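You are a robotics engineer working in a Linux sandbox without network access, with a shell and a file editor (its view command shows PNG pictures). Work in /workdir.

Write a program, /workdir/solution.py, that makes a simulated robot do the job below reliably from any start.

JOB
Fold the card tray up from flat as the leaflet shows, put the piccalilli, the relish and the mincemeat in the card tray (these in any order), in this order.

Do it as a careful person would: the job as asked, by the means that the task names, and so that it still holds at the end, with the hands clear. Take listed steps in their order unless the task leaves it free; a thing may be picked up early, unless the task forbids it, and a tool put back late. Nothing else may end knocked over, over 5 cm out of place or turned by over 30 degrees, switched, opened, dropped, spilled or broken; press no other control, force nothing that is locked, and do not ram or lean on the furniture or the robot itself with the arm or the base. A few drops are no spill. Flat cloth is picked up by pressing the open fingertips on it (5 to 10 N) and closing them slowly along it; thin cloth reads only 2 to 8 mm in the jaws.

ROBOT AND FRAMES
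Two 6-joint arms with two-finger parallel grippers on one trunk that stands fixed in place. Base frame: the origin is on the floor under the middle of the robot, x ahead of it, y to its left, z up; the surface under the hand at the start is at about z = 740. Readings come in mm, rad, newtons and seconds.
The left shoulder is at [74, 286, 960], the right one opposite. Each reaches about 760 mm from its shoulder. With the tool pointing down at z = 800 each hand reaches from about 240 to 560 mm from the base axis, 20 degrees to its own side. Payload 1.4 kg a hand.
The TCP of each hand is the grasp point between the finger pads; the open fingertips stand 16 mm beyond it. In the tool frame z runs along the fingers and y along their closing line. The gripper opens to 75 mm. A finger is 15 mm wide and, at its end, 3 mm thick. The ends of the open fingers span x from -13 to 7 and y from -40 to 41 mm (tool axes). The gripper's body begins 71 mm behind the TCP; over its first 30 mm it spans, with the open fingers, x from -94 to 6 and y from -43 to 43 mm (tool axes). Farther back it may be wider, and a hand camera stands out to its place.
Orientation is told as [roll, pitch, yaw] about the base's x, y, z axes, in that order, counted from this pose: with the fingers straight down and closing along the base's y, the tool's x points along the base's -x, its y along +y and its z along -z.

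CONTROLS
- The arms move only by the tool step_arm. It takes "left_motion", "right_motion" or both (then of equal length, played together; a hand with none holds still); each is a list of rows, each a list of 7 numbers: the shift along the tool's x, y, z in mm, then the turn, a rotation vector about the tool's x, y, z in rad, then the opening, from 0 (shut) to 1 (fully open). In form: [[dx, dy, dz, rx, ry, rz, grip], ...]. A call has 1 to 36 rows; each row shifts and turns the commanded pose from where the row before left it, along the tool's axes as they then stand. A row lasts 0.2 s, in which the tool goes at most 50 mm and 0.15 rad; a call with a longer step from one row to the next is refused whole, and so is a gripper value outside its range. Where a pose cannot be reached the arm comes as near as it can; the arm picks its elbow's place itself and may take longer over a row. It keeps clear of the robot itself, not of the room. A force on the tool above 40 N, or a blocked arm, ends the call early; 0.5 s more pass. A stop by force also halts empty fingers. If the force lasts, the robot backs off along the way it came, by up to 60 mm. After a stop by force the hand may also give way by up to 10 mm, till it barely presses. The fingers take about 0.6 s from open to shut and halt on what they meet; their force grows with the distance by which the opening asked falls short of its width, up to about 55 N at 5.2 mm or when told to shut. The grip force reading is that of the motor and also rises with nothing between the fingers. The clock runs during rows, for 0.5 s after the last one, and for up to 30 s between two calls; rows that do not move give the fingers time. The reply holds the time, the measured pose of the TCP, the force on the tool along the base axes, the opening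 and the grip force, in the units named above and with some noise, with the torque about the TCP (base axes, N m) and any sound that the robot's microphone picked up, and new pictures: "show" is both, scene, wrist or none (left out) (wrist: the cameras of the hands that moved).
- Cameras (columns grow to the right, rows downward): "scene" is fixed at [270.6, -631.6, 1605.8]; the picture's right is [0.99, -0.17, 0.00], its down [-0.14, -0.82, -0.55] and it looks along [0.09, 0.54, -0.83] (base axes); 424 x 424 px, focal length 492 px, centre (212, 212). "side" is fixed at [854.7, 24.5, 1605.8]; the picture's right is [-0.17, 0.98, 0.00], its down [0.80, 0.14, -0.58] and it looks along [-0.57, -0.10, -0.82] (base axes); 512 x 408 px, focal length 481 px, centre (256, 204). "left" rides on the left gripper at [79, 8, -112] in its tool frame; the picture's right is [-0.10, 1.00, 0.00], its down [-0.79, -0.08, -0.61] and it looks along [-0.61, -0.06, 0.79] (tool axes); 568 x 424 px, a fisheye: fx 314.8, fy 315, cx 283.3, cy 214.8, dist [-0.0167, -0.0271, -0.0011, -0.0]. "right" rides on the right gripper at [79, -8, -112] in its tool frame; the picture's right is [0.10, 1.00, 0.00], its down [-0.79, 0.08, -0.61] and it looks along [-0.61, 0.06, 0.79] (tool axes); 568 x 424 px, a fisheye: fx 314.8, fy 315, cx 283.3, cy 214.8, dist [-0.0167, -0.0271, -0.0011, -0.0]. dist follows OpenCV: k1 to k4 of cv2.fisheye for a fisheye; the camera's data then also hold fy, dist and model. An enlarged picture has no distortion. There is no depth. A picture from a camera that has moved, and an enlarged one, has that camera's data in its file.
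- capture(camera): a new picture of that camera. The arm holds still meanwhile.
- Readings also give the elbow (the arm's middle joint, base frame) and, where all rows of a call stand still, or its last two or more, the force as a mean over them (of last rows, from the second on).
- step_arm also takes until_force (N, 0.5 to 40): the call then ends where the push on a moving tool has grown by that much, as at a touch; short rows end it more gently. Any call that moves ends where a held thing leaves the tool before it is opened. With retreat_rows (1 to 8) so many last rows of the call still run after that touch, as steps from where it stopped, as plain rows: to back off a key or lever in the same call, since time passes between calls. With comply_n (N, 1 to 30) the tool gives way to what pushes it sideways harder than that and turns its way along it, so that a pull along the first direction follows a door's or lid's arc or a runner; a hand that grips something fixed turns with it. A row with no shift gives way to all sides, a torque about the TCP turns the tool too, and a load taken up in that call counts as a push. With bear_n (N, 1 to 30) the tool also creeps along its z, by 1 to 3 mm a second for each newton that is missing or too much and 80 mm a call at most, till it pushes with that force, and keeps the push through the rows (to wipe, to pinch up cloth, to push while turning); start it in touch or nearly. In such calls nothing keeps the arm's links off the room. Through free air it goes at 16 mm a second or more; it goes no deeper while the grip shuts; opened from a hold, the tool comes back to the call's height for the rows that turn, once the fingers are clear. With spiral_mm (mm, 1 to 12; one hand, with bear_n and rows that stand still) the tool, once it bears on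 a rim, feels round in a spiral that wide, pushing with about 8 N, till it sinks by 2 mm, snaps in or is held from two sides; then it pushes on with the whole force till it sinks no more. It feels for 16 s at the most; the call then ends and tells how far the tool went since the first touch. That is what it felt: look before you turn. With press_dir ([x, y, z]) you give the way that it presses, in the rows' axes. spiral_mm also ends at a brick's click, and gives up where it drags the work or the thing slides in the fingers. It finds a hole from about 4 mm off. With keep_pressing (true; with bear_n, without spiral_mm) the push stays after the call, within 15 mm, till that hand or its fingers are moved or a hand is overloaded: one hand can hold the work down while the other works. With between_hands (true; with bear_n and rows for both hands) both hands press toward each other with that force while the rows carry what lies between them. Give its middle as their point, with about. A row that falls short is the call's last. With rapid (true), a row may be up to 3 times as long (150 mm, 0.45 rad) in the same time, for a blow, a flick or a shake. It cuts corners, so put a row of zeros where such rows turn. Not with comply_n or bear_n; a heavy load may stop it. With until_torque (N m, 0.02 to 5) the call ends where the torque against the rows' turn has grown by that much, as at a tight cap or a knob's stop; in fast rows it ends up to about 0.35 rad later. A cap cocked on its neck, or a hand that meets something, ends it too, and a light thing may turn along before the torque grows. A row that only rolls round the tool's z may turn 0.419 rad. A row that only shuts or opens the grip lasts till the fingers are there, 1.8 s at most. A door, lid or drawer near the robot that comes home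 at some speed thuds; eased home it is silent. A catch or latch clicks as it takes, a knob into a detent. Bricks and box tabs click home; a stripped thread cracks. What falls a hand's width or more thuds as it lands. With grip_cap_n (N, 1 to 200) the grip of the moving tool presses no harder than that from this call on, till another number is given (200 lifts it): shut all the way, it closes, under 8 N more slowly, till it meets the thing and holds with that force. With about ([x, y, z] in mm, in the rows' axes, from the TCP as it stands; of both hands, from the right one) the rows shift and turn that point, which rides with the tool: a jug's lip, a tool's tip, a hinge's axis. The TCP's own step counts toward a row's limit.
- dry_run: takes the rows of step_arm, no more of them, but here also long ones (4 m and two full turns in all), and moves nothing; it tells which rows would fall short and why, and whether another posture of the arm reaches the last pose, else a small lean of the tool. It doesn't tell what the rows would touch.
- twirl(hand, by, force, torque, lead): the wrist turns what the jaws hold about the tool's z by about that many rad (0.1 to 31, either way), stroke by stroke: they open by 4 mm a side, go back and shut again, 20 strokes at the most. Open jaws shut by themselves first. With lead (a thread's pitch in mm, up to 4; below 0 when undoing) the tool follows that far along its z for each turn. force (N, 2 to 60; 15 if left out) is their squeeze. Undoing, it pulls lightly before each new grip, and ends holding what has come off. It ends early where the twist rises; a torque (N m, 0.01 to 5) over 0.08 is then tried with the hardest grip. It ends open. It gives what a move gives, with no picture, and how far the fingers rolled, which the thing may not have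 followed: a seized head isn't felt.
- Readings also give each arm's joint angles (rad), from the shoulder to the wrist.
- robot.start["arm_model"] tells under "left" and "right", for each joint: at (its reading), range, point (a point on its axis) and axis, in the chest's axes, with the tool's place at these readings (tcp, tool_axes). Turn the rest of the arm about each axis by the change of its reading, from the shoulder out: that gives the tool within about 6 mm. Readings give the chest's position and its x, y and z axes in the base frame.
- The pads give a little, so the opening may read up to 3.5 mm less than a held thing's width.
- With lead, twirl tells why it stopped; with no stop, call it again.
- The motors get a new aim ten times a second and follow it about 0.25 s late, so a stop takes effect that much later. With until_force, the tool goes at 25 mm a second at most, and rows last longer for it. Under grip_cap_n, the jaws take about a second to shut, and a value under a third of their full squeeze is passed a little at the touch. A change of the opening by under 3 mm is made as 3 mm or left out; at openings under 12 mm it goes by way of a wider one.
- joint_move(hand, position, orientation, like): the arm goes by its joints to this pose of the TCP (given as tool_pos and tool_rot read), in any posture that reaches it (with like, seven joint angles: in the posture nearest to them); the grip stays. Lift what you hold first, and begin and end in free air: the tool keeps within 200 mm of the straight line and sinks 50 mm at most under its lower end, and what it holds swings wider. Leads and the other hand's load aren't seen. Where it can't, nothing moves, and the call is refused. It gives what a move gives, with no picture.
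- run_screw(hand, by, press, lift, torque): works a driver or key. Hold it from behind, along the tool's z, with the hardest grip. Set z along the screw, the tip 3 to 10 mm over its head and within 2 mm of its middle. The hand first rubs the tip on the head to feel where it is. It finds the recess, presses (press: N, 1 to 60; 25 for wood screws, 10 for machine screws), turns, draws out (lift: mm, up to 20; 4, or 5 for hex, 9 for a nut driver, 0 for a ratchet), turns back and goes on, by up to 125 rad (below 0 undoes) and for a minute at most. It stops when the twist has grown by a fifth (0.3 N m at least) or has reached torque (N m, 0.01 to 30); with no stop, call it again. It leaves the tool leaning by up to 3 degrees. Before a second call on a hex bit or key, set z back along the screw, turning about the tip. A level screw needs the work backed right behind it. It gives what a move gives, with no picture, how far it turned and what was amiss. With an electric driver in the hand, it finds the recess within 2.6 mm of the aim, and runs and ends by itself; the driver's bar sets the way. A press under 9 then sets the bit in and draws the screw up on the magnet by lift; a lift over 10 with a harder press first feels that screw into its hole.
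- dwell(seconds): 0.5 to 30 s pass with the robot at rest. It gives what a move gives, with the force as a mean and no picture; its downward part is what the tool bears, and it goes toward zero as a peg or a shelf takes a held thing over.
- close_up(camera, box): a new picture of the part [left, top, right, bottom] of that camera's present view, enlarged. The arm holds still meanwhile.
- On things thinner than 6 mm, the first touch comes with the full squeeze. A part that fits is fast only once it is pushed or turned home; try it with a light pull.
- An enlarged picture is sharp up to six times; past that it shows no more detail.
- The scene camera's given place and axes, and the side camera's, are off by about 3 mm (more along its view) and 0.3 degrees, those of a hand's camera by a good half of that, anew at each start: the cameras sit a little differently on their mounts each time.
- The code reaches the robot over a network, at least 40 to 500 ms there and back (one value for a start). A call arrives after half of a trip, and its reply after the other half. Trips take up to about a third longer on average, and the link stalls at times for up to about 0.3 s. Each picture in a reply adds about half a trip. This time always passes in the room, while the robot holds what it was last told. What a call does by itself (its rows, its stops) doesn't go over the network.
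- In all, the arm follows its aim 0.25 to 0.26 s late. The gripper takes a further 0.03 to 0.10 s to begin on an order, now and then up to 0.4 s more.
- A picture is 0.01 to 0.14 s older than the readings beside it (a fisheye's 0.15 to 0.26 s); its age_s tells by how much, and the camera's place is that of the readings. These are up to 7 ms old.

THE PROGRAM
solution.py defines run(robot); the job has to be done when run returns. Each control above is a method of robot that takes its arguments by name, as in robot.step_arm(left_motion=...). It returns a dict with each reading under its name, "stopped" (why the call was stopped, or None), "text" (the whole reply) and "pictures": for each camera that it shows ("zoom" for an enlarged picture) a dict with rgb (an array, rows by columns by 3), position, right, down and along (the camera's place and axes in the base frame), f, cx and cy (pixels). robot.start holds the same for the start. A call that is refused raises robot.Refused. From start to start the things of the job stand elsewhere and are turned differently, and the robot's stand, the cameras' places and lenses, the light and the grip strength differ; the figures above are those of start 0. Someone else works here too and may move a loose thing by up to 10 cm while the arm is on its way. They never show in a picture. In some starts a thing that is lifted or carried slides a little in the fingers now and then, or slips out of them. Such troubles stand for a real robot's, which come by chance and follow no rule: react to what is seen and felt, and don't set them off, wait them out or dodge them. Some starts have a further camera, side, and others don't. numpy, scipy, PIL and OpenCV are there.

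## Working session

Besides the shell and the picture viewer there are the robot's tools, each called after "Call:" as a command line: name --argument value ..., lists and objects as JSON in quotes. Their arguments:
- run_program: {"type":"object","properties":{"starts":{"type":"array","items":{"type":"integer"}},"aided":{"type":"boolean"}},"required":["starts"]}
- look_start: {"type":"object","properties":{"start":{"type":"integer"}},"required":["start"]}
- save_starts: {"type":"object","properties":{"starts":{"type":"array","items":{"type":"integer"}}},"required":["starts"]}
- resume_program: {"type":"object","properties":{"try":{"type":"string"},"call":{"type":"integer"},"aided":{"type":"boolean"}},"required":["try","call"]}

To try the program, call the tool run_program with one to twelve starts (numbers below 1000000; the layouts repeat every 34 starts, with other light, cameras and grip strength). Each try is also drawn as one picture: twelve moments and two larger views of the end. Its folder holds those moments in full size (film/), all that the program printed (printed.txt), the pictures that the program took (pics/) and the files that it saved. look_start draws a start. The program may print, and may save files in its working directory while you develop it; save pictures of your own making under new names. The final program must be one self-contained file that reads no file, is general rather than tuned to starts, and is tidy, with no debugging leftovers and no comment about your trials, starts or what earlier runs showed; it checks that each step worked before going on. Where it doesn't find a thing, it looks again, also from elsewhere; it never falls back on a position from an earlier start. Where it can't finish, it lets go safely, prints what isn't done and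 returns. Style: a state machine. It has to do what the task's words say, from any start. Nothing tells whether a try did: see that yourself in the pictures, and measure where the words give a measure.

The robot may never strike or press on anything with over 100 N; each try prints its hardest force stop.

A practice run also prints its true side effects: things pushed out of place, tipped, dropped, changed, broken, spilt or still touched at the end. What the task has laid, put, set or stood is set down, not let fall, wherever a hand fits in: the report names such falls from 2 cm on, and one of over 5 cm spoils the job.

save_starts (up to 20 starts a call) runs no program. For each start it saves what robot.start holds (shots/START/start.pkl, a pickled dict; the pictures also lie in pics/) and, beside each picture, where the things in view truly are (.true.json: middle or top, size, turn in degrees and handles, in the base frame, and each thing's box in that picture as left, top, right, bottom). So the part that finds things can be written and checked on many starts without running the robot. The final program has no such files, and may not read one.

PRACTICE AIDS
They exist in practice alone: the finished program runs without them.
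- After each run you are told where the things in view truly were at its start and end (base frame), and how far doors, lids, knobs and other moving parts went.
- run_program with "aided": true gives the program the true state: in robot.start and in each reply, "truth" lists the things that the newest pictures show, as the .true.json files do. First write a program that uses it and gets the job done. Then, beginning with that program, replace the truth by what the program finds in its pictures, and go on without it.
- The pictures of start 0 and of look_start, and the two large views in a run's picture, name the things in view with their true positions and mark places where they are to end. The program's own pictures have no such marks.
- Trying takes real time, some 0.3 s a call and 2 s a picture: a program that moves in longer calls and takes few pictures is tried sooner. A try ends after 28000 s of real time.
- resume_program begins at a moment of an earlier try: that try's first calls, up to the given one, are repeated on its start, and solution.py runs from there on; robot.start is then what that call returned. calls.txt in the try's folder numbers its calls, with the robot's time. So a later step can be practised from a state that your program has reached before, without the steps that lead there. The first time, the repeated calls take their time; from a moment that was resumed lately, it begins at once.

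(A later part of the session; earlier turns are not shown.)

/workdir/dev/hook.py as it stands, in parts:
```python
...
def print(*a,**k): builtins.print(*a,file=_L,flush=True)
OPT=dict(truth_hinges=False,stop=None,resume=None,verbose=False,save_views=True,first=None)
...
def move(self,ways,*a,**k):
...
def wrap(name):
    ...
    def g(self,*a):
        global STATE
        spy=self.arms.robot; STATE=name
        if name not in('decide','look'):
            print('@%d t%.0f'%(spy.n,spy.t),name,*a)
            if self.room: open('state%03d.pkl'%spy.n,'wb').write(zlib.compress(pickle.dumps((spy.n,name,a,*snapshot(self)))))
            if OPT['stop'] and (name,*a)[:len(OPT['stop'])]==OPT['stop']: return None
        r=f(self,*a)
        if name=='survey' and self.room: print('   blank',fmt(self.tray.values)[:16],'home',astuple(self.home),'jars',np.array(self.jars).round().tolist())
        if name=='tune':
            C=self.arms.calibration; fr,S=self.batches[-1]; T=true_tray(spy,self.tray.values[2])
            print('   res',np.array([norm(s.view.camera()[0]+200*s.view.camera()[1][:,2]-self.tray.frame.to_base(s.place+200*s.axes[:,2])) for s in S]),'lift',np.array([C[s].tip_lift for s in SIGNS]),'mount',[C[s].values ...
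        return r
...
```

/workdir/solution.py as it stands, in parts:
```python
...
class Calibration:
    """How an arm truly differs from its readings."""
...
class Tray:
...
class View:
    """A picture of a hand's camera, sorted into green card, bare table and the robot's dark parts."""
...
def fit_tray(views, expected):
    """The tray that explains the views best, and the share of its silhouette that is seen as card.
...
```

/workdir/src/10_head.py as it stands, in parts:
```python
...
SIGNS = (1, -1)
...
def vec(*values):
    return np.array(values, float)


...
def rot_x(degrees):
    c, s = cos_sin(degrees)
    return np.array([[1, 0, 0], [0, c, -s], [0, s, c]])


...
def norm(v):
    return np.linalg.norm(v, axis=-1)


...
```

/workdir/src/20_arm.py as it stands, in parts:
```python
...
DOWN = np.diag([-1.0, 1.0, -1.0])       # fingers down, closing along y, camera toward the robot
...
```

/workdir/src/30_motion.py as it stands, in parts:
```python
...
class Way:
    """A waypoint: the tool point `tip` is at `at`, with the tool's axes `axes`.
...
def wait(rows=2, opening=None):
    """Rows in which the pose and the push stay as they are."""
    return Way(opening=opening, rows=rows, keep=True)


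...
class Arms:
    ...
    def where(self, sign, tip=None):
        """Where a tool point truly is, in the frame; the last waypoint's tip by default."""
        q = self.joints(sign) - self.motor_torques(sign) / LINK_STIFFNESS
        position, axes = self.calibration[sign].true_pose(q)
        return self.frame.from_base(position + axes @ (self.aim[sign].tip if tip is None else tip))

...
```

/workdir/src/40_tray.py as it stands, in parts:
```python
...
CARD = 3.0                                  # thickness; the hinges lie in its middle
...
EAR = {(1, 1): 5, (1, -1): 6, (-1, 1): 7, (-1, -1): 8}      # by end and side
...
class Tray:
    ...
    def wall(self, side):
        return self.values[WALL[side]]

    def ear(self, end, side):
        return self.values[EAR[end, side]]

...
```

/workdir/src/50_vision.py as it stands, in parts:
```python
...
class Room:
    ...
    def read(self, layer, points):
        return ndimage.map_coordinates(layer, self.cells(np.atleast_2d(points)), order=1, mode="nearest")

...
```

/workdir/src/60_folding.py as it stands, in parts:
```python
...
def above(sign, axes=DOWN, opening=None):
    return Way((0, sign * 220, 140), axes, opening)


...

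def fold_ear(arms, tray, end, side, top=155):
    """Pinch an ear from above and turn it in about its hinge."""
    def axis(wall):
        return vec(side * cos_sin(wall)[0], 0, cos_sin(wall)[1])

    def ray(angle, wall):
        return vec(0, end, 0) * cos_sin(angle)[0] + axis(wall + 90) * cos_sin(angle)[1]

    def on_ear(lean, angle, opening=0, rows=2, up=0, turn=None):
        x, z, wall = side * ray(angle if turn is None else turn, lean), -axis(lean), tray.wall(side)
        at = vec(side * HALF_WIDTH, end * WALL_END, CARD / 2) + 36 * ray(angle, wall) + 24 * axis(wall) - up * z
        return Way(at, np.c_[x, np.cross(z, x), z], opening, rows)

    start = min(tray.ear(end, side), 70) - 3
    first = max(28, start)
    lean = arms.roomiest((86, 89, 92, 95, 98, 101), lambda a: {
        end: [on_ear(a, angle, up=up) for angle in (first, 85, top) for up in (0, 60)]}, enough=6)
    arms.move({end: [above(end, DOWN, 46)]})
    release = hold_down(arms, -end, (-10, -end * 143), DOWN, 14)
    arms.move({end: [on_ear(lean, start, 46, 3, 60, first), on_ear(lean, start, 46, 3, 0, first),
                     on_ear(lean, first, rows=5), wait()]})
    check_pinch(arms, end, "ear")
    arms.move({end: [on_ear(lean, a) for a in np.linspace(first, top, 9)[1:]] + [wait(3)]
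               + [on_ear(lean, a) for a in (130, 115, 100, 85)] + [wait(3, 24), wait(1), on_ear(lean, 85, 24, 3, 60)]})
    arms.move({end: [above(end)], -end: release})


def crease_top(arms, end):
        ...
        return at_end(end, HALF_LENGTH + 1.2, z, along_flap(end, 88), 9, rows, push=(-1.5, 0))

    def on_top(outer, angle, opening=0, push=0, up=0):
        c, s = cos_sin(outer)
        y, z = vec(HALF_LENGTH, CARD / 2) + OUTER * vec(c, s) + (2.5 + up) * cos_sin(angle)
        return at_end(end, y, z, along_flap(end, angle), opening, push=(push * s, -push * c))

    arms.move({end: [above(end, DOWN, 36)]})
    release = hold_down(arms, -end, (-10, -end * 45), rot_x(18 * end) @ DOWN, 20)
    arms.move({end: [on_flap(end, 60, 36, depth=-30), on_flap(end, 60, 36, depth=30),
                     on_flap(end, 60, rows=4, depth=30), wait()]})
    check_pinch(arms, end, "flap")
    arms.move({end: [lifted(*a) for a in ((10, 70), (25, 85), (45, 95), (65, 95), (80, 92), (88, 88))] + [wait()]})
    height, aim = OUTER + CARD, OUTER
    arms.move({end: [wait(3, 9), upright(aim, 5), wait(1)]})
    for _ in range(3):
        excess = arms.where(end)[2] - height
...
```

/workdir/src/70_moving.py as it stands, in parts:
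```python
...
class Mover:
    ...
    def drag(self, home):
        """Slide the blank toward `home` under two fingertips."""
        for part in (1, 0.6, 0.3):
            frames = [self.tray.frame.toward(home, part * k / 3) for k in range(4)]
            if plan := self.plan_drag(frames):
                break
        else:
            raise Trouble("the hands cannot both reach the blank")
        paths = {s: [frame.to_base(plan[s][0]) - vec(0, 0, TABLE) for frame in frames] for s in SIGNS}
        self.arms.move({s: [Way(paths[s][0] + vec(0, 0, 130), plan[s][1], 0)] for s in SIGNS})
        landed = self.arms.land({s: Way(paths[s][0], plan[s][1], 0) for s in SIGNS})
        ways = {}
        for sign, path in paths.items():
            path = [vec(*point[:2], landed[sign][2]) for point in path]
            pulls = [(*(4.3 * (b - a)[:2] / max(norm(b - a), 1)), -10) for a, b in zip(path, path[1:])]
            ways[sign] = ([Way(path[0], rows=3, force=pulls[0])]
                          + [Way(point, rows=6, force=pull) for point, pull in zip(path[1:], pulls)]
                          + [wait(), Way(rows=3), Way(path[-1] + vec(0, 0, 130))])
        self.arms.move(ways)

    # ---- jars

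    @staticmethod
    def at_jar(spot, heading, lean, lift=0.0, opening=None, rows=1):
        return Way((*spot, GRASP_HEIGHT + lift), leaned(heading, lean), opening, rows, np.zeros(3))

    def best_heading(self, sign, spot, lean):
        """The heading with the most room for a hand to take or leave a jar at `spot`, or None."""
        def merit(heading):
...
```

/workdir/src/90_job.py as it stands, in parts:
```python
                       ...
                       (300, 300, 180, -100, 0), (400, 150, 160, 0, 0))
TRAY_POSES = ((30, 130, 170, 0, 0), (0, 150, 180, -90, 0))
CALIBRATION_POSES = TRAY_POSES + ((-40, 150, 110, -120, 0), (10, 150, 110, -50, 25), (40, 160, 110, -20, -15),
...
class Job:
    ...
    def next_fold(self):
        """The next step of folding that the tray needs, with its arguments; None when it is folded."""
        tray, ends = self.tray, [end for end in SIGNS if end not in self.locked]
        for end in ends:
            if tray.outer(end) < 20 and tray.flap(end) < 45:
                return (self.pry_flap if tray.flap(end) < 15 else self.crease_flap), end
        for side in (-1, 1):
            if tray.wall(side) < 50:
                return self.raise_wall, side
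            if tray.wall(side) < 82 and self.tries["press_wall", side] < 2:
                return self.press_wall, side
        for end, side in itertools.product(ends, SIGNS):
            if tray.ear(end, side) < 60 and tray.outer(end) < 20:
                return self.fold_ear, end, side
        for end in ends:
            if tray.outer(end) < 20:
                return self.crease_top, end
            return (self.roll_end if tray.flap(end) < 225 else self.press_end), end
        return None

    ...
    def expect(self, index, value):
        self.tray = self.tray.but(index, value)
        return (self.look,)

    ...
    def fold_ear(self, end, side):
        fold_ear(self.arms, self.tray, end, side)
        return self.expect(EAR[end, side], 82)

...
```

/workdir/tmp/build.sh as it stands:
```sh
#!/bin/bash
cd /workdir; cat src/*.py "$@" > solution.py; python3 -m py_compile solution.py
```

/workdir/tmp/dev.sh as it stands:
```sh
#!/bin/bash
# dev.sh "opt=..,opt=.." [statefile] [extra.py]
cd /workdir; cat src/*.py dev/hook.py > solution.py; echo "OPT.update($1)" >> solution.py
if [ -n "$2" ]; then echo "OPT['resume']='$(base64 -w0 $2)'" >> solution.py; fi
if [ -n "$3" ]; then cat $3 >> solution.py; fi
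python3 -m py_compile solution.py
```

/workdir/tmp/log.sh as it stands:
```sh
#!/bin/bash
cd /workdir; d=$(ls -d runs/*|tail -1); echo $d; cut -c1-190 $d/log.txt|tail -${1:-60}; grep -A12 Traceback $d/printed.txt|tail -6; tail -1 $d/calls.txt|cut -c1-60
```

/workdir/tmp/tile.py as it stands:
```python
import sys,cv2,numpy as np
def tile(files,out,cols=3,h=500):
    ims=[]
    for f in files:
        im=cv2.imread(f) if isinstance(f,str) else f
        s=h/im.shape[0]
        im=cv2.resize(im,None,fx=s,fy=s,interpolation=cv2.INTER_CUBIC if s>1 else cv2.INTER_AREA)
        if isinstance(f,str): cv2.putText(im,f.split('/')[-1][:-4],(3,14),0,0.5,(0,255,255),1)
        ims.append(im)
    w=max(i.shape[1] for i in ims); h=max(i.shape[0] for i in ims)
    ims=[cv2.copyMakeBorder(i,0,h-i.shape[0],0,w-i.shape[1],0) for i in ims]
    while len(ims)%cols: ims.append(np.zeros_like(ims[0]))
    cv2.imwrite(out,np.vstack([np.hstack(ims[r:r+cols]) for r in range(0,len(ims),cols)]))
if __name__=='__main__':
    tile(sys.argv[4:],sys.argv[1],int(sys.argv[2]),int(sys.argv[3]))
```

Call:
run_program --starts '[2]' --aided true

```text
start 2: the program ran to its end; ended at 1249 s after 463 calls; force stops 2, the hardest at 40 N; side effects: none; picture: runs/075_start2/film.png
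truly, at the start (base frame, mm): card tray middle [433.0, -54.0, 741.0], turned 94.0 degrees; piccalilli middle [446.0, 307.0, 775.0], turned -116.0 degrees; card tray inside top [429.0, -54.0, 743.0], turned 94.0 degrees; relish middle [494.0, -391.0, 775.0], turned -99.0 degrees; mincemeat middle [315.0, -364.0, 775.0], turned -59.0 degrees; card tray right back ear middle [345.0, 75.0, 741.0], turned to -0.0 degrees (shut 90.0, open 0.0); card tray back wall middle [353.0, -60.0, 741.0], turned to -0.0 degrees (shut 90.0, open 0.0); card tray right outer wall middle [424.0, 83.0, 741.0], turned to 0.0 degrees (shut 90.0, open 0.0); card tray right wall top middle [422.0, 110.0, 741.0], turned to -0.0 degrees (shut 90.0, open 0.0); card tray right inner wall middle [420.0, 137.0, 741.0], turned to -0.0 degrees (shut 90.0, open 0.0); card tray left back ear middle [363.0, -194.0, 741.0], turned to 0.0 degrees (shut 90.0, open 0.0); card tray left inner wall middle [446.0, -245.0, 741.0], turned to -0.0 degrees (shut 90.0, open 0.0); card tray right front ear middle [503.0, 85.0, 741.0], turned to 0.0 degrees (shut 90.0, open 0.0); card tray left wall top middle [445.0, -219.0, 741.0], turned to -0.0 degrees (shut 90.0, open 0.0); card tray left outer wall middle [443.0, -191.0, 741.0], turned to 0.0 degrees (shut 90.0, open 0.0); card tray front wall middle [514.0, -49.0, 741.0], turned to -0.0 degrees (shut 90.0, open 0.0)
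truly, at the end (base frame, mm): card tray middle [403.0, -4.0, 741.0], turned 79.0 degrees; piccalilli middle [457.0, 401.0, 775.0], turned -115.0 degrees; card tray inside top [399.0, -4.0, 743.0], turned 79.0 degrees; relish middle [525.0, -393.0, 775.0], turned -70.0 degrees; mincemeat middle [317.0, -421.0, 775.0], turned -59.0 degrees; card tray right wall top middle [431.0, 137.0, 783.0], turned to 26.5 degrees (shut 90.0, open 0.0); card tray right inner wall middle [427.0, 116.0, 795.0], turned to 79.7 degrees (shut 90.0, open 0.0); card tray left inner wall middle [367.0, -183.0, 761.0], turned to 52.0 degrees (shut 90.0, open 0.0); card tray right outer wall middle [428.0, 122.0, 760.0], turned to 51.7 degrees (shut 90.0, open 0.0); card tray right back ear middle [392.0, 113.0, 766.0], turned to 82.8 degrees (shut 90.0, open 0.0); card tray right front ear middle [459.0, 100.0, 766.0], turned to 82.9 degrees (shut 90.0, open 0.0); card tray left wall top middle [371.0, -166.0, 742.0], turned to 0.2 degrees (shut 90.0, open 0.0); card tray left back ear middle [347.0, -110.0, 766.0], turned to 78.3 degrees (shut 90.0, open 0.0); card tray left front ear middle [414.0, -125.0, 766.0], turned to 76.1 degrees (shut 90.0, open 0.0); card tray left outer wall middle [376.0, -139.0, 742.0], turned to 0.7 degrees (shut 90.0, open 0.0); card tray back wall middle [346.0, 7.0, 766.0], turned to 85.0 degrees (shut 90.0, open 0.0)
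truly, parts that move: card tray right back ear turns from 90 (shut) to 0 (open) degrees: -0 at the start, -17.8 to 109.2 on the way, 82.8 at the end; card tray back wall turns from 90 (shut) to 0 (open) degrees: -0 at the start, -0 to 142.4 on the way, 85 at the end; card tray right outer wall turns from 90 (shut) to 0 (open) degrees: 0 at the start, -2.2 to 90.7 on the way, 51.7 at the end; card tray right wall top turns from 90 (shut) to 0 (open) degrees: -0 at the start, -9 to 73.3 on the way, 26.5 at the end; card tray right inner wall turns from 90 (shut) to 0 (open) degrees: -0 at the start, -0 to 135.9 on the way, 79.7 at the end; card tray left back ear turns from 90 (shut) to 0 (open) degrees: 0 at the start, -17.8 to 105.4 on the way, 78.3 at the end; card tray left inner wall turns from 90 (shut) to 0 (open) degrees: -0 at the start, -0 to 77 on the way, 52 at the end; card tray right front ear turns from 90 (shut) to 0 (open) degrees: 0 at the start, -21.9 to 112.6 on the way, 82.9 at the end
```

```bash
cd /workdir; tmp/log.sh 120
```

```text
runs/075_start2
@0 t0 survey
   blank 432,-50,4.3 W 0  home (392, -10, -11) jars [[444.0, 313.0], [315.0, -363.0], [494.0, -388.0]]
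@15 t0 park 1
@22 t52 park 2
@29 t71 park 0
   true 433,-54,4.0 W -0 -0 E 0 -0 -0 0 L 0 -0 -0 R 0 -0 -0 | err [-0.3  2.9  0.3] {} 0.97 tilt 0
@42 t0 drag
   true 397,-14,-3.0 W 0 0 E 0 0 0 0 L 0 -0 -0 R 0 -0 -0 | err [-1.5  3.1  0.8] {} 0.96 tilt 0
@51 t0 drag
   true 397,-12,-5.0 W 0 0 E 0 0 0 0 L 0 -0 -0 R 0 -0 -0 | err [-1.5  2.6  0.7] {10: -7, 11: 9} 0.96 tilt 0
@60 t0 drag
   true 397,-12,-7.0 W 0 0 E 0 0 0 0 L 0 -0 -0 R 0 -0 -0 | err [-1.8  3.1  0.6] {13: -9, 14: 13} 0.97 tilt 0
@69 t0 drag
   true 397,-12,-8.0 W 0 0 E 0 0 0 0 L 0 -0 -0 R 0 -0 -0 | err [-1.8  3.4  0.6] {} 0.97 tilt 0
@78 t0 drag
   true 396,-12,-9.0 W 0 0 E 0 0 0 0 L 0 -0 -0 R 0 -0 -0 | err [-0.9  2.6  0.5] {14: 8} 0.97 tilt 0
@87 t0 tune
   true 396,-12,-9.0 W 0 0 E 0 0 0 0 L 0 -0 -0 R 0 -0 -0 | err [-0.7  2.7  0.6] {} 0.97 tilt 0
   res [3.2 2.1 0.8 0.6 0.9 1.6 1.2 0.2 0.9 0.6 1.6 1.2] lift [1.3 1.3] mount [array([ 0.8,  0.7, -3.2]), array([ 0.7, -1.1, -4.9])]
@109 t281 pry_flap 1
   true 396,-12,-9.0 W 0 0 E 0 0 0 0 L -0 3 29 R 0 0 -0 | err [-1.9  2.6  0.6] {10: -8, 11: 7} 0.97 tilt 0
@120 t0 crease_flap 1
   true 394,-19,-9.0 W 0 0 E 0 0 0 0 L -0 1 53 R 0 0 -0 | err [-2.8  2.5  0.2] {} 0.97 tilt 0
@128 t0 pry_flap -1
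   true 394,-19,-9.0 W 0 0 E 0 0 0 0 L 0 1 53 R -0 1 37 | err [-2.5  2.7  0.4] {} 0.97 tilt 0
@139 t0 crease_flap -1
   true 394,-12,-10.0 W 0 0 E 0 0 0 0 L -0 1 53 R -0 -0 53 | err [-2.5  2.9  0.8] {} 0.97 tilt 0
@147 t0 raise_wall -1
   true 398,-12,-11.0 W 1 65 E 0 -0 0 0 L 0 4 53 R 0 -0 53 | err [-2.2  2.2  0.6] {} 0.97 tilt 0
@159 t0 press_wall -1
   true 412,-13,-11.0 W 1 85 E 0 -5 0 -5 L 0 3 53 R 0 -0 53 | err [-2.7  2.9  0.8] {} 0.96 tilt 0
@169 t0 raise_wall 1
   true 388,-18,-11.0 W 66 84 E 0 -4 -0 -4 L -0 1 53 R 0 -0 53 | err [-2.3  2.7 -0.1] {} 0.97 tilt 0
@181 t0 press_wall 1
   true 384,-17,-11.0 W 86 84 E -8 -4 -8 -4 L 0 1 53 R 0 -0 53 | err [-2.6  2.9 -0.1] {} 0.96 tilt 0
@191 t0 fold_ear 1 1
   true 385,-12,-10.0 W 84 84 E 76 -4 -8 -4 L 0 1 53 R -0 0 53 | err [-2.5  1.9 -0. ] {13: -15, 14: 14} 0.96 tilt 0
@205 t0 fold_ear 1 -1
   true 385,-11,-10.0 W 84 85 E 76 79 -8 -4 L 0 1 53 R -0 0 53 | err [-2.9  2.5  0.1] {} 0.96 tilt 0
@219 t0 fold_ear -1 1
   true 383,-13,-11.0 W 84 85 E 76 79 77 -4 L -0 2 53 R 0 0 53 | err [-2.2  2.7 -0.1] {10: 10, 11: -11, 13: -7} 0.95 tilt 0
@233 t0 fold_ear -1 -1
   true 380,-13,-12.0 W 84 85 E 76 79 77 79 L -0 2 53 R 0 0 53 | err [-2.1  3.1 -0. ] {} 0.95 tilt 0
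@247 t0 crease_top 1
   #256 step_arm stopped in row 2 (right hand): the force on the tool passed its limit at 40 N (the readings are from after the
crease_top: stopped in row 2 (right hand): the force on the tool passed its limit at 40 N (the readings are from after the stop); the commanded pose is now the measured one
@257 t754 recover
   true 372,-24,-14.0 W 81 82 E 76 79 77 79 L 29 4 52 R 0 0 52 | err [-2.   2.5  0. ] {} 0.94 tilt 0
@267 t0 press_wall -1
   true 421,-31,-14.0 W 81 85 E 76 76 76 78 L 10 3 51 R 0 0 52 | err [-1.8  3.2  0.9] {} 0.94 tilt 0
@277 t0 shift_tray
   true 397,-14,-11.0 W 81 85 E 76 76 76 78 L 10 3 51 R -0 0 52 | err [-2.2  2.2  0. ] {} 0.95 tilt 0
@285 t0 press_wall 1
   #287 step_arm stopped in row 12 (right hand): the force on the tool passed its limit at 40 N (the readings are from after th
press_wall: stopped in row 12 (right hand): the force on the tool passed its limit at 40 N (the readings are from after the stop); the commanded pose is now the measured one
@288 t843 recover
   true 371,-7,-12.0 W 86 84 E 75 76 76 78 L 10 3 50 R 0 0 52 | err [-2.8  3.   0.7] {} 0.95 tilt 0
@298 t0 crease_top 1
   true 371,-7,-12.0 W 80 80 E 76 79 76 78 L 46 38 21 R 0 0 52 | err [-2.   2.7  0.3] {10: 9, 11: -9} 0.94 tilt 0
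@315 t0 roll_end 1
   #326 step_arm stopped in row 5 (left hand): the held thing left the tool; the commanded pose is now the measured one
   #328 step_arm stopped in row 5 (left hand): the held thing left the tool; the commanded pose is now the measured one
   true 375,6,-12.0 W 86 82 E 83 81 76 78 L 52 26 75 R 1 0 52 | err [-2.2  4.7  0.2] {5: -8, 10: 17, 11: -13} 0.95 tilt 0
@343 t0 shift_tray
   true 396,-14,-11.0 W 86 81 E 83 80 76 78 L 51 26 75 R 1 0 52 | err [-2.4  3.5  0.2] {} 0.95 tilt 0
@351 t0 roll_end 1
   #365 step_arm stopped in row 5 (left hand): the held thing left the tool; the commanded pose is now the measured one
   true 398,-12,-11.0 W 85 85 E 83 83 76 78 L 52 26 75 R 1 0 52 | err [-3.   3.2  0.1] {10: 13, 11: 19} 0.95 tilt 0
@378 t0 roll_end 1
   #388 step_arm stopped in row 5 (left hand): the held thing left the tool; the commanded pose is now the measured one
   #391 step_arm stopped in row 5 (left hand): the held thing left the tool; the commanded pose is now the measured one
   #393 step_arm stopped in row 1 (left hand): the held thing left the tool; the commanded pose is now the measured one
   true 400,-7,-11.0 W 85 85 E 83 83 76 78 L 52 27 75 R 1 0 52 | err [-2.7  3.9  0.1] {10: 13} 0.95 tilt 0
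@408 t0 roll_end 1
   #422 step_arm stopped in row 5 (left hand): the held thing left the tool; the commanded pose is now the measured one
   true 402,-5,-11.0 W 86 85 E 83 83 76 78 L 52 24 80 R 1 0 52 | err [-2.   2.6  0.1] {} 0.95 tilt 0
@435 t0 roll_end 1
   #450 step_arm stopped in row 5 (left hand): the held thing left the tool; the commanded pose is now the measured one
   true 403,-4,-11.0 W 85 85 E 83 83 76 78 L 52 26 80 R 1 0 52 | err [-2.2  2.9  0.1] {10: -7, 11: 8} 0.95 tilt 0
@462 t0 finish
Not done: the tray is not folded and locked
end #463 t1249 clicks 0
463 1248.9 s step_arm
```

```bash
cd /workdir; tmp/build.sh; cat > tmp/looks.py <<'E'
import sys,pickle,glob,time; sys.path[:0]=['/workdir','/workdir/tmp']
from solution import *
np.set_printoptions(precision=1,suppress=True,linewidth=200)
def load(f):
    raw,exp,T,fit=pickle.load(open(f,'rb')); V=[]
    for p,q,s,c,l in raw:
        p=dict(p); p['rgb']=cv2.imdecode(p['rgb'],1); v=View(p,q,Calibration(s,c,l)); v.rgb=p['rgb']; V.append(v)
    return V,Tray(exp),T,fit
if __name__=='__main__':
    E={k:[] for k in('down','across','mixed')}
    for f in sorted(glob.glob(sys.argv[1]+'/look*.pkl'))[6::2]:
        V,exp,T,fit=load(f)
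        for k,idx in(('down',(0,1)),('across',(2,3)),('mixed',(0,3))):
            t0=time.time(); t,sh=fit_tray([V[i] for i in idx],exp); e=t.values-T
            E[k].append([*e[:10],e[9:12].sum(),e[12],e[12:15].sum(),time.time()-t0])
    for k,v in E.items(): v=np.array(v); print(k,'\n mean',v.mean(0),'\n std ',v.std(0),'\n max ',abs(v-v.mean(0)).max(0))
E
python3 tmp/looks.py runs/075_start2; python3 - <<'E'
import sys; sys.path[:0]=['/workdir/tmp']
from looks import *
from tile import tile
fs=sorted(glob.glob('/workdir/runs/075_start2/look*.pkl')); print([f[-7:-4] for f in fs])
ims=[]
for n in('247','315'):
    V,*_=load('/workdir/runs/075_start2/look%s.pkl'%n); ims+=[v.rgb[...,::-1].copy() for v in V[:3]]
tile(ims,'/workdir/tmp/a.png',3,400)
E
```

```text
down 
 mean [-2.5  3.1  0.4 -0.1  2.4 -1.1  3.6 -1.5  2.   0.7  1.5  0.2 -1.9  1. ] 
 std  [ 1.   1.1  0.3  1.   5.5  2.7  4.2  2.3  4.1  1.5 10.6  1.1  2.7  0.1] 
 max  [ 2.2  3.3  0.5  2.1 15.5  3.9  9.6  4.7 11.8  3.3 34.7  2.   7.3  0.2]
across 
 mean [-2.3  3.2  0.3  0.   0.1 -2.1 -1.7 -0.1  0.7  7.8 32.7 -1.4 -0.1  1. ] 
 std  [ 0.8  0.3  0.3  0.2  0.2  6.9  5.8  1.3  1.6 14.9 57.5  1.   1.1  0.1] 
 max  [  2.4   0.7   0.5   0.4   0.3  20.2  18.1   2.3   3.6  35.2 108.9   2.7   3.    0.2]
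mixed 
 mean [-2.4  3.   0.4  0.1  0.2 -1.1 -0.1 -1.1  0.5 -0.5  1.6 -0.7 -0.   1. ] 
 std  [0.6 0.4 0.4 0.7 0.6 3.8 1.8 2.7 2.  1.7 9.3 1.  1.6 0.1] 
 max  [ 1.3  0.8  0.5  1.9  1.4  7.9  3.2  7.4  5.   3.3 30.1  2.   3.8  0.3]
['042', '051', '060', '069', '078', '087', '105', '120', '128', '139', '147', '159', '169', '181', '191', '205', '219', '233', '247', '267', '277', '285', '298', '315', '343', '351', '378', '408', '435', '462']
```

View /workdir/tmp/a.png

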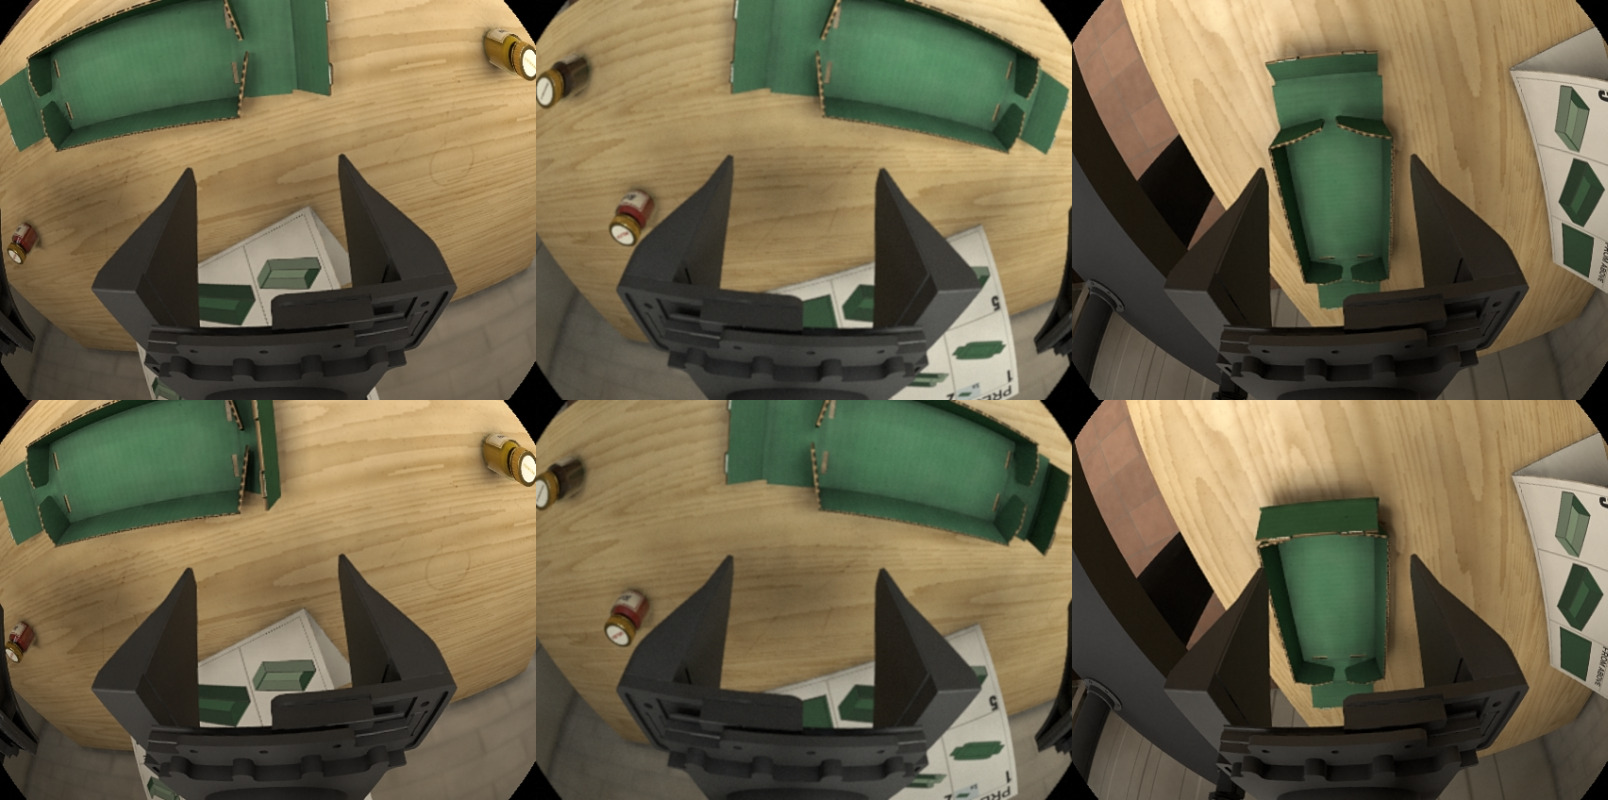

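```bash
cd /workdir; python3 - <<'E'
s=open('src/70_moving.py').read()
old=s[s.index("        ways = {}\n        for sign, path in paths.items():"):s.index("    # ---- jars")]
new='''        lead = {sign: vec(0, 0, landed[sign][2] - CARD) for sign in SIGNS}

        def pulled(sign, station, rows):
            way = (paths[sign][-1] - paths[sign][0])[:2]
            return Way(paths[sign][station] + lead[sign], rows=rows, force=(*(4.5 * way / max(norm(way), 1)), -10))

        self.arms.move({s: [pulled(s, k, 5 if k else 3) for k in range(4)] + [wait()] for s in SIGNS})
        for _ in range(3):
            lags = {s: (paths[s][-1] - self.arms.where(s)) * vec(1, 1, 0) for s in SIGNS}
            if max(map(norm, lags.values())) < 3:
                break
            lead = {s: lead[s] + lags[s] * min(1, 12 / max(norm(lags[s]), 1)) for s in SIGNS}
            self.arms.move({s: [pulled(s, -1, 3), wait()] for s in SIGNS})
        ends = {s: vec(*self.arms.where(s)[:2], landed[s][2]) for s in SIGNS}
        self.arms.move({s: [Way(ends[s], rows=2, force=(0, 0, -10)), Way(rows=2), Way(ends[s] + vec(0, 0, 130))]
                        for s in SIGNS})

'''
s=s.replace(old,new)
open('src/70_moving.py','w').write(s)
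s=open('src/60_folding.py').read()
s=s.replace("def fold_ear(arms, tray, end, side, top=155):","def fold_ear(arms, tray, end, side, top=168):")
s=s.replace('''    def on_ear(lean, angle, opening=0, rows=2, up=0, turn=None):''','''    def on_ear(lean, angle, opening=0, rows=2, up=0, turn=None, push=0):''')
s=s.replace('''        return Way(at, np.c_[x, np.cross(z, x), z], opening, rows)
''','''        return Way(at, np.c_[x, np.cross(z, x), z], opening, rows, force=tuple(push * ray(angle + 90, wall)))
''')
old=s[s.index("    arms.move({end: [on_ear(lean, a) for a in np.linspace(first"):s.index("    arms.move({end: [above(end)], -end: release})")]
new='''    arms.move({end: [on_ear(lean, a, push=1.5) for a in np.linspace(first, top, 9)[1:]] + [wait(12)]})
    arms.move({end: [on_ear(lean, a) for a in (140, 120, 100, 88)] + [wait(3, 24), wait(1), on_ear(lean, 88, 24, 3, 60)]})
'''
s=s.replace(old,new)
s=s.replace("rot_x(18 * end) @ DOWN, 20)","rot_x(18 * end) @ DOWN, 17)")
open('src/60_folding.py','w').write(s)
s=open('src/90_job.py').read()
s=s.replace("TRAY_POSES = ((30, 130, 170, 0, 0),","TRAY_POSES = ((-25, 140, 165, 0, 0),")
s=s.replace('''            if tray.wall(side) < 82 and self.tries["press_wall", side] < 2:''','''            ears_flat = all(tray.ear(end, side) < 30 for end in SIGNS)
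            if tray.wall(side) < 84 and ears_flat and self.tries["press_wall", side] < 2:''')
s=s.replace("self.expect(EAR[end, side], 82)","self.expect(EAR[end, side], 86)")
open('src/90_job.py','w').write(s)
s=open('dev/hook.py').read()
s=s.replace("            if OPT['stop'] and","            if OPT.get('once') and name in OPT['once'] and self.tries[(name,*a)]>1: return None\n            if OPT['stop'] and")
open('dev/hook.py','w').write(s)
E
tmp/dev.sh "truth_hinges=True,verbose=('fold_ear','crease_top','roll_end','press_end'),once=('roll_end','press_end'),stop=('crease_top',-1)"
```

```text
(no output)
```

Call:
run_program --starts '[2,16,19,30]' --aided true

```text
start 2: the program ran to its end; ended at 851 s after 350 calls; force stops 0; side effects: none; picture: runs/076_start2/film.png
truly, at the start (base frame, mm): card tray middle [433.0, -54.0, 741.0], turned 94.0 degrees; piccalilli middle [446.0, 307.0, 775.0], turned -116.0 degrees; card tray inside top [429.0, -54.0, 743.0], turned 94.0 degrees; relish middle [494.0, -391.0, 775.0], turned -99.0 degrees; mincemeat middle [315.0, -364.0, 775.0], turned -59.0 degrees; card tray right back ear middle [345.0, 75.0, 741.0], turned to -0.0 degrees (shut 90.0, open 0.0); card tray back wall middle [353.0, -60.0, 741.0], turned to -0.0 degrees (shut 90.0, open 0.0); card tray right outer wall middle [424.0, 83.0, 741.0], turned to 0.0 degrees (shut 90.0, open 0.0); card tray right wall top middle [422.0, 110.0, 741.0], turned to -0.0 degrees (shut 90.0, open 0.0); card tray right inner wall middle [420.0, 137.0, 741.0], turned to -0.0 degrees (shut 90.0, open 0.0); card tray left back ear middle [363.0, -194.0, 741.0], turned to 0.0 degrees (shut 90.0, open 0.0); card tray left inner wall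 middle [446.0, -245.0, 741.0], turned to -0.0 degrees (shut 90.0, open 0.0); card tray right front ear middle [503.0, 85.0, 741.0], turned to 0.0 degrees (shut 90.0, open 0.0); card tray left wall top middle [445.0, -219.0, 741.0], turned to -0.0 degrees (shut 90.0, open 0.0); card tray left outer wall middle [443.0, -191.0, 741.0], turned to 0.0 degrees (shut 90.0, open 0.0); card tray front wall middle [514.0, -49.0, 741.0], turned to -0.0 degrees (shut 90.0, open 0.0)
truly, at the end (base frame, mm): card tray middle [387.0, -21.0, 741.0], turned 80.0 degrees; piccalilli middle [465.0, 381.0, 775.0], turned -147.0 degrees; card tray inside top [383.0, -21.0, 743.0], turned 80.0 degrees; relish middle [525.0, -393.0, 775.0], turned -69.0 degrees; mincemeat middle [318.0, -421.0, 775.0], turned -60.0 degrees; card tray right inner wall middle [414.0, 128.0, 804.0], turned to 40.1 degrees (shut 90.0, open 0.0); card tray right wall top middle [414.0, 125.0, 778.0], turned to 2.2 degrees (shut 90.0, open 0.0); card tray right front ear middle [443.0, 83.0, 768.0], turned to 83.2 degrees (shut 90.0, open 0.0); card tray left front ear middle [403.0, -138.0, 768.0], turned to 85.7 degrees (shut 90.0, open 0.0); card tray left back ear middle [331.0, -123.0, 768.0], turned to 88.9 degrees (shut 90.0, open 0.0); card tray right outer wall middle [410.0, 107.0, 759.0], turned to 45.6 degrees (shut 90.0, open 0.0); card tray left inner wall middle [354.0, -201.0, 761.0], turned to 52.4 degrees (shut 90.0, open 0.0); card tray right back ear middle [371.0, 93.0, 768.0], turned to 89.9 degrees (shut 90.0, open 0.0); card tray left outer wall middle [362.0, -157.0, 742.0], turned to 0.7 degrees (shut 90.0, open 0.0); card tray left wall top middle [357.0, -183.0, 742.0], turned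 to 0.3 degrees (shut 90.0, open 0.0); card tray front wall middle [447.0, -32.0, 765.0], turned to 79.6 degrees (shut 90.0, open 0.0)
truly, parts that move: card tray right back ear turns from 90 (shut) to 0 (open) degrees: -0 at the start, -19.1 to 163.6 on the way, 89.9 at the end; card tray back wall turns from 90 (shut) to 0 (open) degrees: -0 at the start, -0 to 142.9 on the way, 80.7 at the end; card tray right outer wall turns from 90 (shut) to 0 (open) degrees: 0 at the start, -0.6 to 85.4 on the way, 45.6 at the end; card tray right wall top turns from 90 (shut) to 0 (open) degrees: -0 at the start, -0.9 to 9.2 on the way, 2.2 at the end; card tray right inner wall turns from 90 (shut) to 0 (open) degrees: -0 at the start, -0 to 101.8 on the way, 40.1 at the end; card tray left back ear turns from 90 (shut) to 0 (open) degrees: 0 at the start, -19.1 to 165.7 on the way, 88.9 at the end; card tray left inner wall turns from 90 (shut) to 0 (open) degrees: -0 at the start, -0.1 to 76.1 on the way, 52.4 at the end; card tray right front ear turns from 90 (shut) to 0 (open) degrees: 0 at the start, -19.3 to 144.9 on the way, 83.2 at the end

start 16: the program ran to its end; ended at 313 s after 141 calls; force stops 1, the hardest at 43 N; side effects: fete tray is still touched; picture: runs/076_start16/film.png
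truly, at the start (base frame, mm): card tray middle [423.0, -80.0, 741.0], turned -88.0 degrees; piccalilli middle [611.0, 129.0, 775.0], turned -23.0 degrees; card tray inside top [427.0, -80.0, 743.0], turned -88.0 degrees; relish middle [663.0, -196.0, 775.0], turned 135.0 degrees; mincemeat middle [625.0, 16.0, 775.0], turned 20.0 degrees; card tray right front ear middle [349.0, -217.0, 741.0], turned to 0.0 degrees (shut 90.0, open 0.0); card tray right outer wall middle [428.0, -217.0, 741.0], turned to 0.0 degrees (shut 90.0, open 0.0); card tray right wall top middle [429.0, -244.0, 741.0], turned to -0.0 degrees (shut 90.0, open 0.0); card tray front wall middle [342.0, -83.0, 741.0], turned to -0.0 degrees (shut 90.0, open 0.0); card tray right inner wall middle [431.0, -271.0, 741.0], turned to -0.0 degrees (shut 90.0, open 0.0); card tray right back ear middle [507.0, -211.0, 741.0], turned to -0.0 degrees (shut 90.0, open 0.0); card tray back wall middle [503.0, -76.0, 741.0], turned to -0.0 degrees (shut 90.0, open 0.0); card tray left front ear middle [338.0, 51.0, 741.0], turned to -0.0 degrees (shut 90.0, open 0.0); card tray left outer wall middle [417.0, 58.0, 741.0], turned to 0.0 degrees (shut 90.0, open 0.0); card tray left wall top middle [416.0, 85.0, 741.0], turned to -0.0 degrees (shut 90.0, open 0.0); card tray left inner wall middle [415.0, 112.0, 741.0], turned to -0.0 degrees (shut 90.0, open 0.0)
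truly, at the end (base frame, mm): card tray middle [429.0, 6.0, 741.0], turned -101.0 degrees; piccalilli middle [611.0, 129.0, 775.0], turned -23.0 degrees; card tray inside top [433.0, 6.0, 743.0], turned -101.0 degrees; relish middle [663.0, -196.0, 775.0], turned 135.0 degrees; mincemeat middle [625.0, 16.0, 775.0], turned 20.0 degrees; card tray front wall middle [365.0, 18.0, 764.0], turned to 69.2 degrees (shut 90.0, open 0.0); card tray right front ear middle [340.0, -114.0, 763.0], turned to -0.5 degrees (shut 90.0, open 0.0); card tray back wall middle [508.0, -8.0, 742.0], turned to 1.1 degrees (shut 90.0, open 0.0); card tray right outer wall middle [403.0, -129.0, 742.0], turned to 0.2 degrees (shut 90.0, open 0.0); card tray left front ear middle [389.0, 150.0, 763.0], turned to -0.5 degrees (shut 90.0, open 0.0); card tray right wall top middle [398.0, -156.0, 742.0], turned to 0.3 degrees (shut 90.0, open 0.0); card tray left outer wall middle [454.0, 141.0, 742.0], turned to 0.3 degrees (shut 90.0, open 0.0); card tray right back ear middle [482.0, -140.0, 742.0], turned to 0.6 degrees (shut 90.0, open 0.0); card tray right inner wall middle [395.0, -173.0, 760.0], turned to 52.2 degrees (shut 90.0, open 0.0); card tray left inner wall middle [462.0, 185.0, 762.0], turned to 53.0 degrees (shut 90.0, open 0.0); card tray left wall top middle [459.0, 168.0, 742.0], turned to 2.4 degrees (shut 90.0, open 0.0)
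truly, parts that move: card tray right front ear turns from 90 (shut) to 0 (open) degrees: 0 at the start, -0.5 to 0.1 on the way, -0.5 at the end; card tray right outer wall turns from 90 (shut) to 0 (open) degrees: 0 at the start, -0.4 to 2.4 on the way, 0.2 at the end; card tray right wall top turns from 90 (shut) to 0 (open) degrees: -0 at the start, -0 to 13.8 on the way, 0.3 at the end; card tray front wall turns from 90 (shut) to 0 (open) degrees: -0 at the start, -0 to 122.9 on the way, 69.2 at the end; card tray right inner wall turns from 90 (shut) to 0 (open) degrees: -0 at the start, -0 to 71.8 on the way, 52.2 at the end; card tray right back ear turns from 90 (shut) to 0 (open) degrees: -0 at the start, -0 to 0.7 on the way, 0.6 at the end; card tray back wall turns from 90 (shut) to 0 (open) degrees: -0 at the start, -0 to 2.7 on the way, 1.1 at the end; card tray left front ear turns from 90 (shut) to 0 (open) degrees: -0 at the start, -0.5 to 0.1 on the way, -0.5 at the end

start 19: the program ran to its end; ended at 319 s after 142 calls; force stops 0; side effects: none; picture: runs/076_start19/film.png
truly, at the start (base frame, mm): card tray middle [361.0, 47.0, 741.0], turned -97.0 degrees; piccalilli middle [249.0, 272.0, 775.0], turned -60.0 degrees; card tray inside top [365.0, 47.0, 743.0], turned -97.0 degrees; relish middle [277.0, -186.0, 775.0], turned 92.0 degrees; mincemeat middle [601.0, -155.0, 775.0], turned 21.0 degrees; card tray left front ear middle [299.0, 191.0, 741.0], turned to -0.0 degrees (shut 90.0, open 0.0); card tray front wall middle [281.0, 58.0, 741.0], turned to -0.0 degrees (shut 90.0, open 0.0); card tray left outer wall middle [378.0, 184.0, 741.0], turned to 0.0 degrees (shut 90.0, open 0.0); card tray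 left wall top middle [382.0, 211.0, 741.0], turned to -0.0 degrees (shut 90.0, open 0.0); card tray left inner wall middle [385.0, 238.0, 741.0], turned to -0.0 degrees (shut 90.0, open 0.0); card tray right wall top middle [339.0, -116.0, 741.0], turned to -0.0 degrees (shut 90.0, open 0.0); card tray right inner wall middle [336.0, -143.0, 741.0], turned to -0.0 degrees (shut 90.0, open 0.0); card tray right outer wall middle [343.0, -89.0, 741.0], turned to 0.0 degrees (shut 90.0, open 0.0); card tray left back ear middle [457.0, 171.0, 741.0], turned to 0.0 degrees (shut 90.0, open 0.0); card tray right front ear middle [265.0, -76.0, 741.0], turned to 0.0 degrees (shut 90.0, open 0.0); card tray back wall middle [441.0, 37.0, 741.0], turned to -0.0 degrees (shut 90.0, open 0.0)
truly, at the end (base frame, mm): card tray middle [389.0, -8.0, 741.0], turned -102.0 degrees; piccalilli middle [274.0, 430.0, 775.0], turned -60.0 degrees; card tray inside top [393.0, -8.0, 743.0], turned -102.0 degrees; relish middle [254.0, -408.0, 775.0], turned 92.0 degrees; mincemeat middle [601.0, -155.0, 775.0], turned 21.0 degrees; card tray left inner wall middle [429.0, 175.0, 756.0], turned to 34.5 degrees (shut 90.0, open 0.0); card tray right inner wall middle [347.0, -195.0, 742.0], turned to -0.0 degrees (shut 90.0, open 0.0); card tray left wall top middle [424.0, 153.0, 742.0], turned to 1.8 degrees (shut 90.0, open 0.0); card tray right wall top middle [353.0, -169.0, 742.0], turned to 0.3 degrees (shut 90.0, open 0.0); card tray left outer wall middle [418.0, 127.0, 741.0], turned to -0.0 degrees (shut 90.0, open 0.0); card tray right outer wall middle [359.0, -142.0, 742.0], turned to 0.0 degrees (shut 90.0, open 0.0); leaflet middle [635.0, 138.0, 873.0], turned -80.0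 degrees; card tray left front ear middle [340.0, 141.0, 742.0], turned to 0.0 degrees (shut 90.0, open 0.0); card tray left back ear middle [495.0, 107.0, 742.0], turned to 0.0 degrees (shut 90.0, open 0.0); card tray right back ear middle [437.0, -156.0, 742.0], turned to 0.0 degrees (shut 90.0, open 0.0); card tray right front ear middle [282.0, -122.0, 742.0], turned to 0.0 degrees (shut 90.0, open 0.0)
truly, parts that move: card tray left front ear turns from 90 (shut) to 0 (open) degrees: -0 at the start, -0 to -0 on the way, 0 at the end; card tray front wall turns from 90 (shut) to 0 (open) degrees: -0 at the start, -0 to -0 on the way, 0 at the end; card tray left outer wall turns from 90 (shut) to 0 (open) degrees: 0 at the start, -0.1 to 0.1 on the way, -0 at the end; card tray left wall top turns from 90 (shut) to 0 (open) degrees: -0 at the start, -0 to 7.6 on the way, 1.8 at the end; card tray left inner wall turns from 90 (shut) to 0 (open) degrees: -0 at the start, -0 to 71 on the way, 34.5 at the end; card tray right wall top turns from 90 (shut) to 0 (open) degrees: -0 at the start, -0 to 0.3 on the way, 0.3 at the end; card tray right inner wall turns from 90 (shut) to 0 (open) degrees: -0 at the start, -0 to -0 on the way, -0 at the end; card tray right outer wall turns from 90 (shut) to 0 (open) degrees: 0 at the start, 0 to 0.1 on the way, 0 at the end

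start 30: the program ran to its end; ended at 355 s after 156 calls; force stops 0; side effects: none; picture: runs/076_start30/film.png
truly, at the start (base frame, mm): card tray middle [502.0, 97.0, 741.0], turned -148.0 degrees; piccalilli middle [459.0, 375.0, 775.0], turned 102.0 degrees; card tray inside top [504.0, 94.0, 743.0], turned -148.0 degrees; relish middle [571.0, -283.0, 775.0], turned 72.0 degrees; mincemeat middle [450.0, -145.0, 775.0], turned 125.0 degrees; card tray right front ear middle [346.0, 92.0, 741.0], turned to 0.0 degrees (shut 90.0, open 0.0); card tray right outer wall middle [386.0, 23.0, 741.0], turned to 0.0 degrees (shut 90.0, open 0.0); card tray right wall top middle [363.0, 9.0, 741.0], turned to -0.0 degrees (shut 90.0, open 0.0); card tray right inner wall middle [341.0, -6.0, 741.0], turned to -0.0 degrees (shut 90.0, open 0.0); card tray front wall middle [459.0, 165.0, 741.0], turned to -0.0 degrees (shut 90.0, open 0.0); card tray right back ear middle [431.0, -42.0, 741.0], turned to -0.0 degrees (shut 90.0, open 0.0); card tray back wall middle [546.0, 29.0, 741.0], turned to -0.0 degrees (shut 90.0, open 0.0); card tray left front ear middle [573.0, 236.0, 741.0], turned to -0.0 degrees (shut 90.0, open 0.0); card tray left outer wall middle [618.0, 171.0, 741.0], turned to 0.0 degrees (shut 90.0, open 0.0); card tray left wall top middle [641.0, 186.0, 741.0], turned to -0.0 degrees (shut 90.0, open 0.0); card tray left back ear middle [658.0, 102.0, 741.0], turned to 0.0 degrees (shut 90.0, open 0.0)
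truly, at the end (base frame, mm): card tray middle [502.0, 97.0, 741.0], turned -148.0 degrees; piccalilli middle [529.0, 392.0, 775.0], turned 114.0 degrees; card tray inside top [504.0, 94.0, 743.0], turned -148.0 degrees; relish middle [571.0, -283.0, 775.0], turned 72.0 degrees; mincemeat middle [530.0, -369.0, 775.0], turned 140.0 degrees; card tray front wall middle [459.0, 165.0, 741.0], turned to -0.0 degrees (shut 90.0, open 0.0); card tray left front ear middle [573.0, 236.0, 741.0], turned to -0.0 degrees (shut 90.0, open 0.0); card tray right front ear middle [346.0, 92.0, 741.0], turned to 0.0 degrees (shut 90.0, open 0.0); card tray left outer wall middle [618.0, 171.0, 741.0], turned to 0.0 degrees (shut 90.0, open 0.0); card tray left wall top middle [641.0, 186.0, 741.0], turned to -0.0 degrees (shut 90.0, open 0.0); card tray right outer wall middle [386.0, 23.0, 741.0], turned to 0.0 degrees (shut 90.0, open 0.0); card tray left inner wall middle [664.0, 200.0, 741.0], turned to -0.0 degrees (shut 90.0, open 0.0); card tray right back ear middle [431.0, -42.0, 741.0], turned to -0.0 degrees (shut 90.0, open 0.0); card tray back wall middle [546.0, 29.0, 741.0], turned to -0.0 degrees (shut 90.0, open 0.0); card tray right wall top middle [363.0, 9.0, 741.0], turned to -0.0 degrees (shut 90.0, open 0.0); card tray right inner wall middle [341.0, -6.0, 741.0], turned to -0.0 degrees (shut 90.0, open 0.0)
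truly, parts that move: card tray right front ear turns from 90 (shut) to 0 (open) degrees: 0 at the start, 0 to 0 on the way, 0 at the end; card tray right outer wall turns from 90 (shut) to 0 (open) degrees: 0 at the start, 0 to 0 on the way, 0 at the end; card tray right wall top turns from 90 (shut) to 0 (open) degrees: -0 at the start, -0 to -0 on the way, -0 at the end; card tray right inner wall turns from 90 (shut) to 0 (open) degrees: -0 at the start, -0 to -0 on the way, -0 at the end; card tray front wall turns from 90 (shut) to 0 (open) degrees: -0 at the start, -0 to -0 on the way, -0 at the end; card tray right back ear turns from 90 (shut) to 0 (open) degrees: -0 at the start, -0 to -0 on the way, -0 at the end; card tray back wall turns from 90 (shut) to 0 (open) degrees: -0 at the start, -0 to -0 on the way, -0 at the end; card tray left front ear turns from 90 (shut) to 0 (open) degrees: -0 at the start, -0 to -0 on the way, -0 at the end
```

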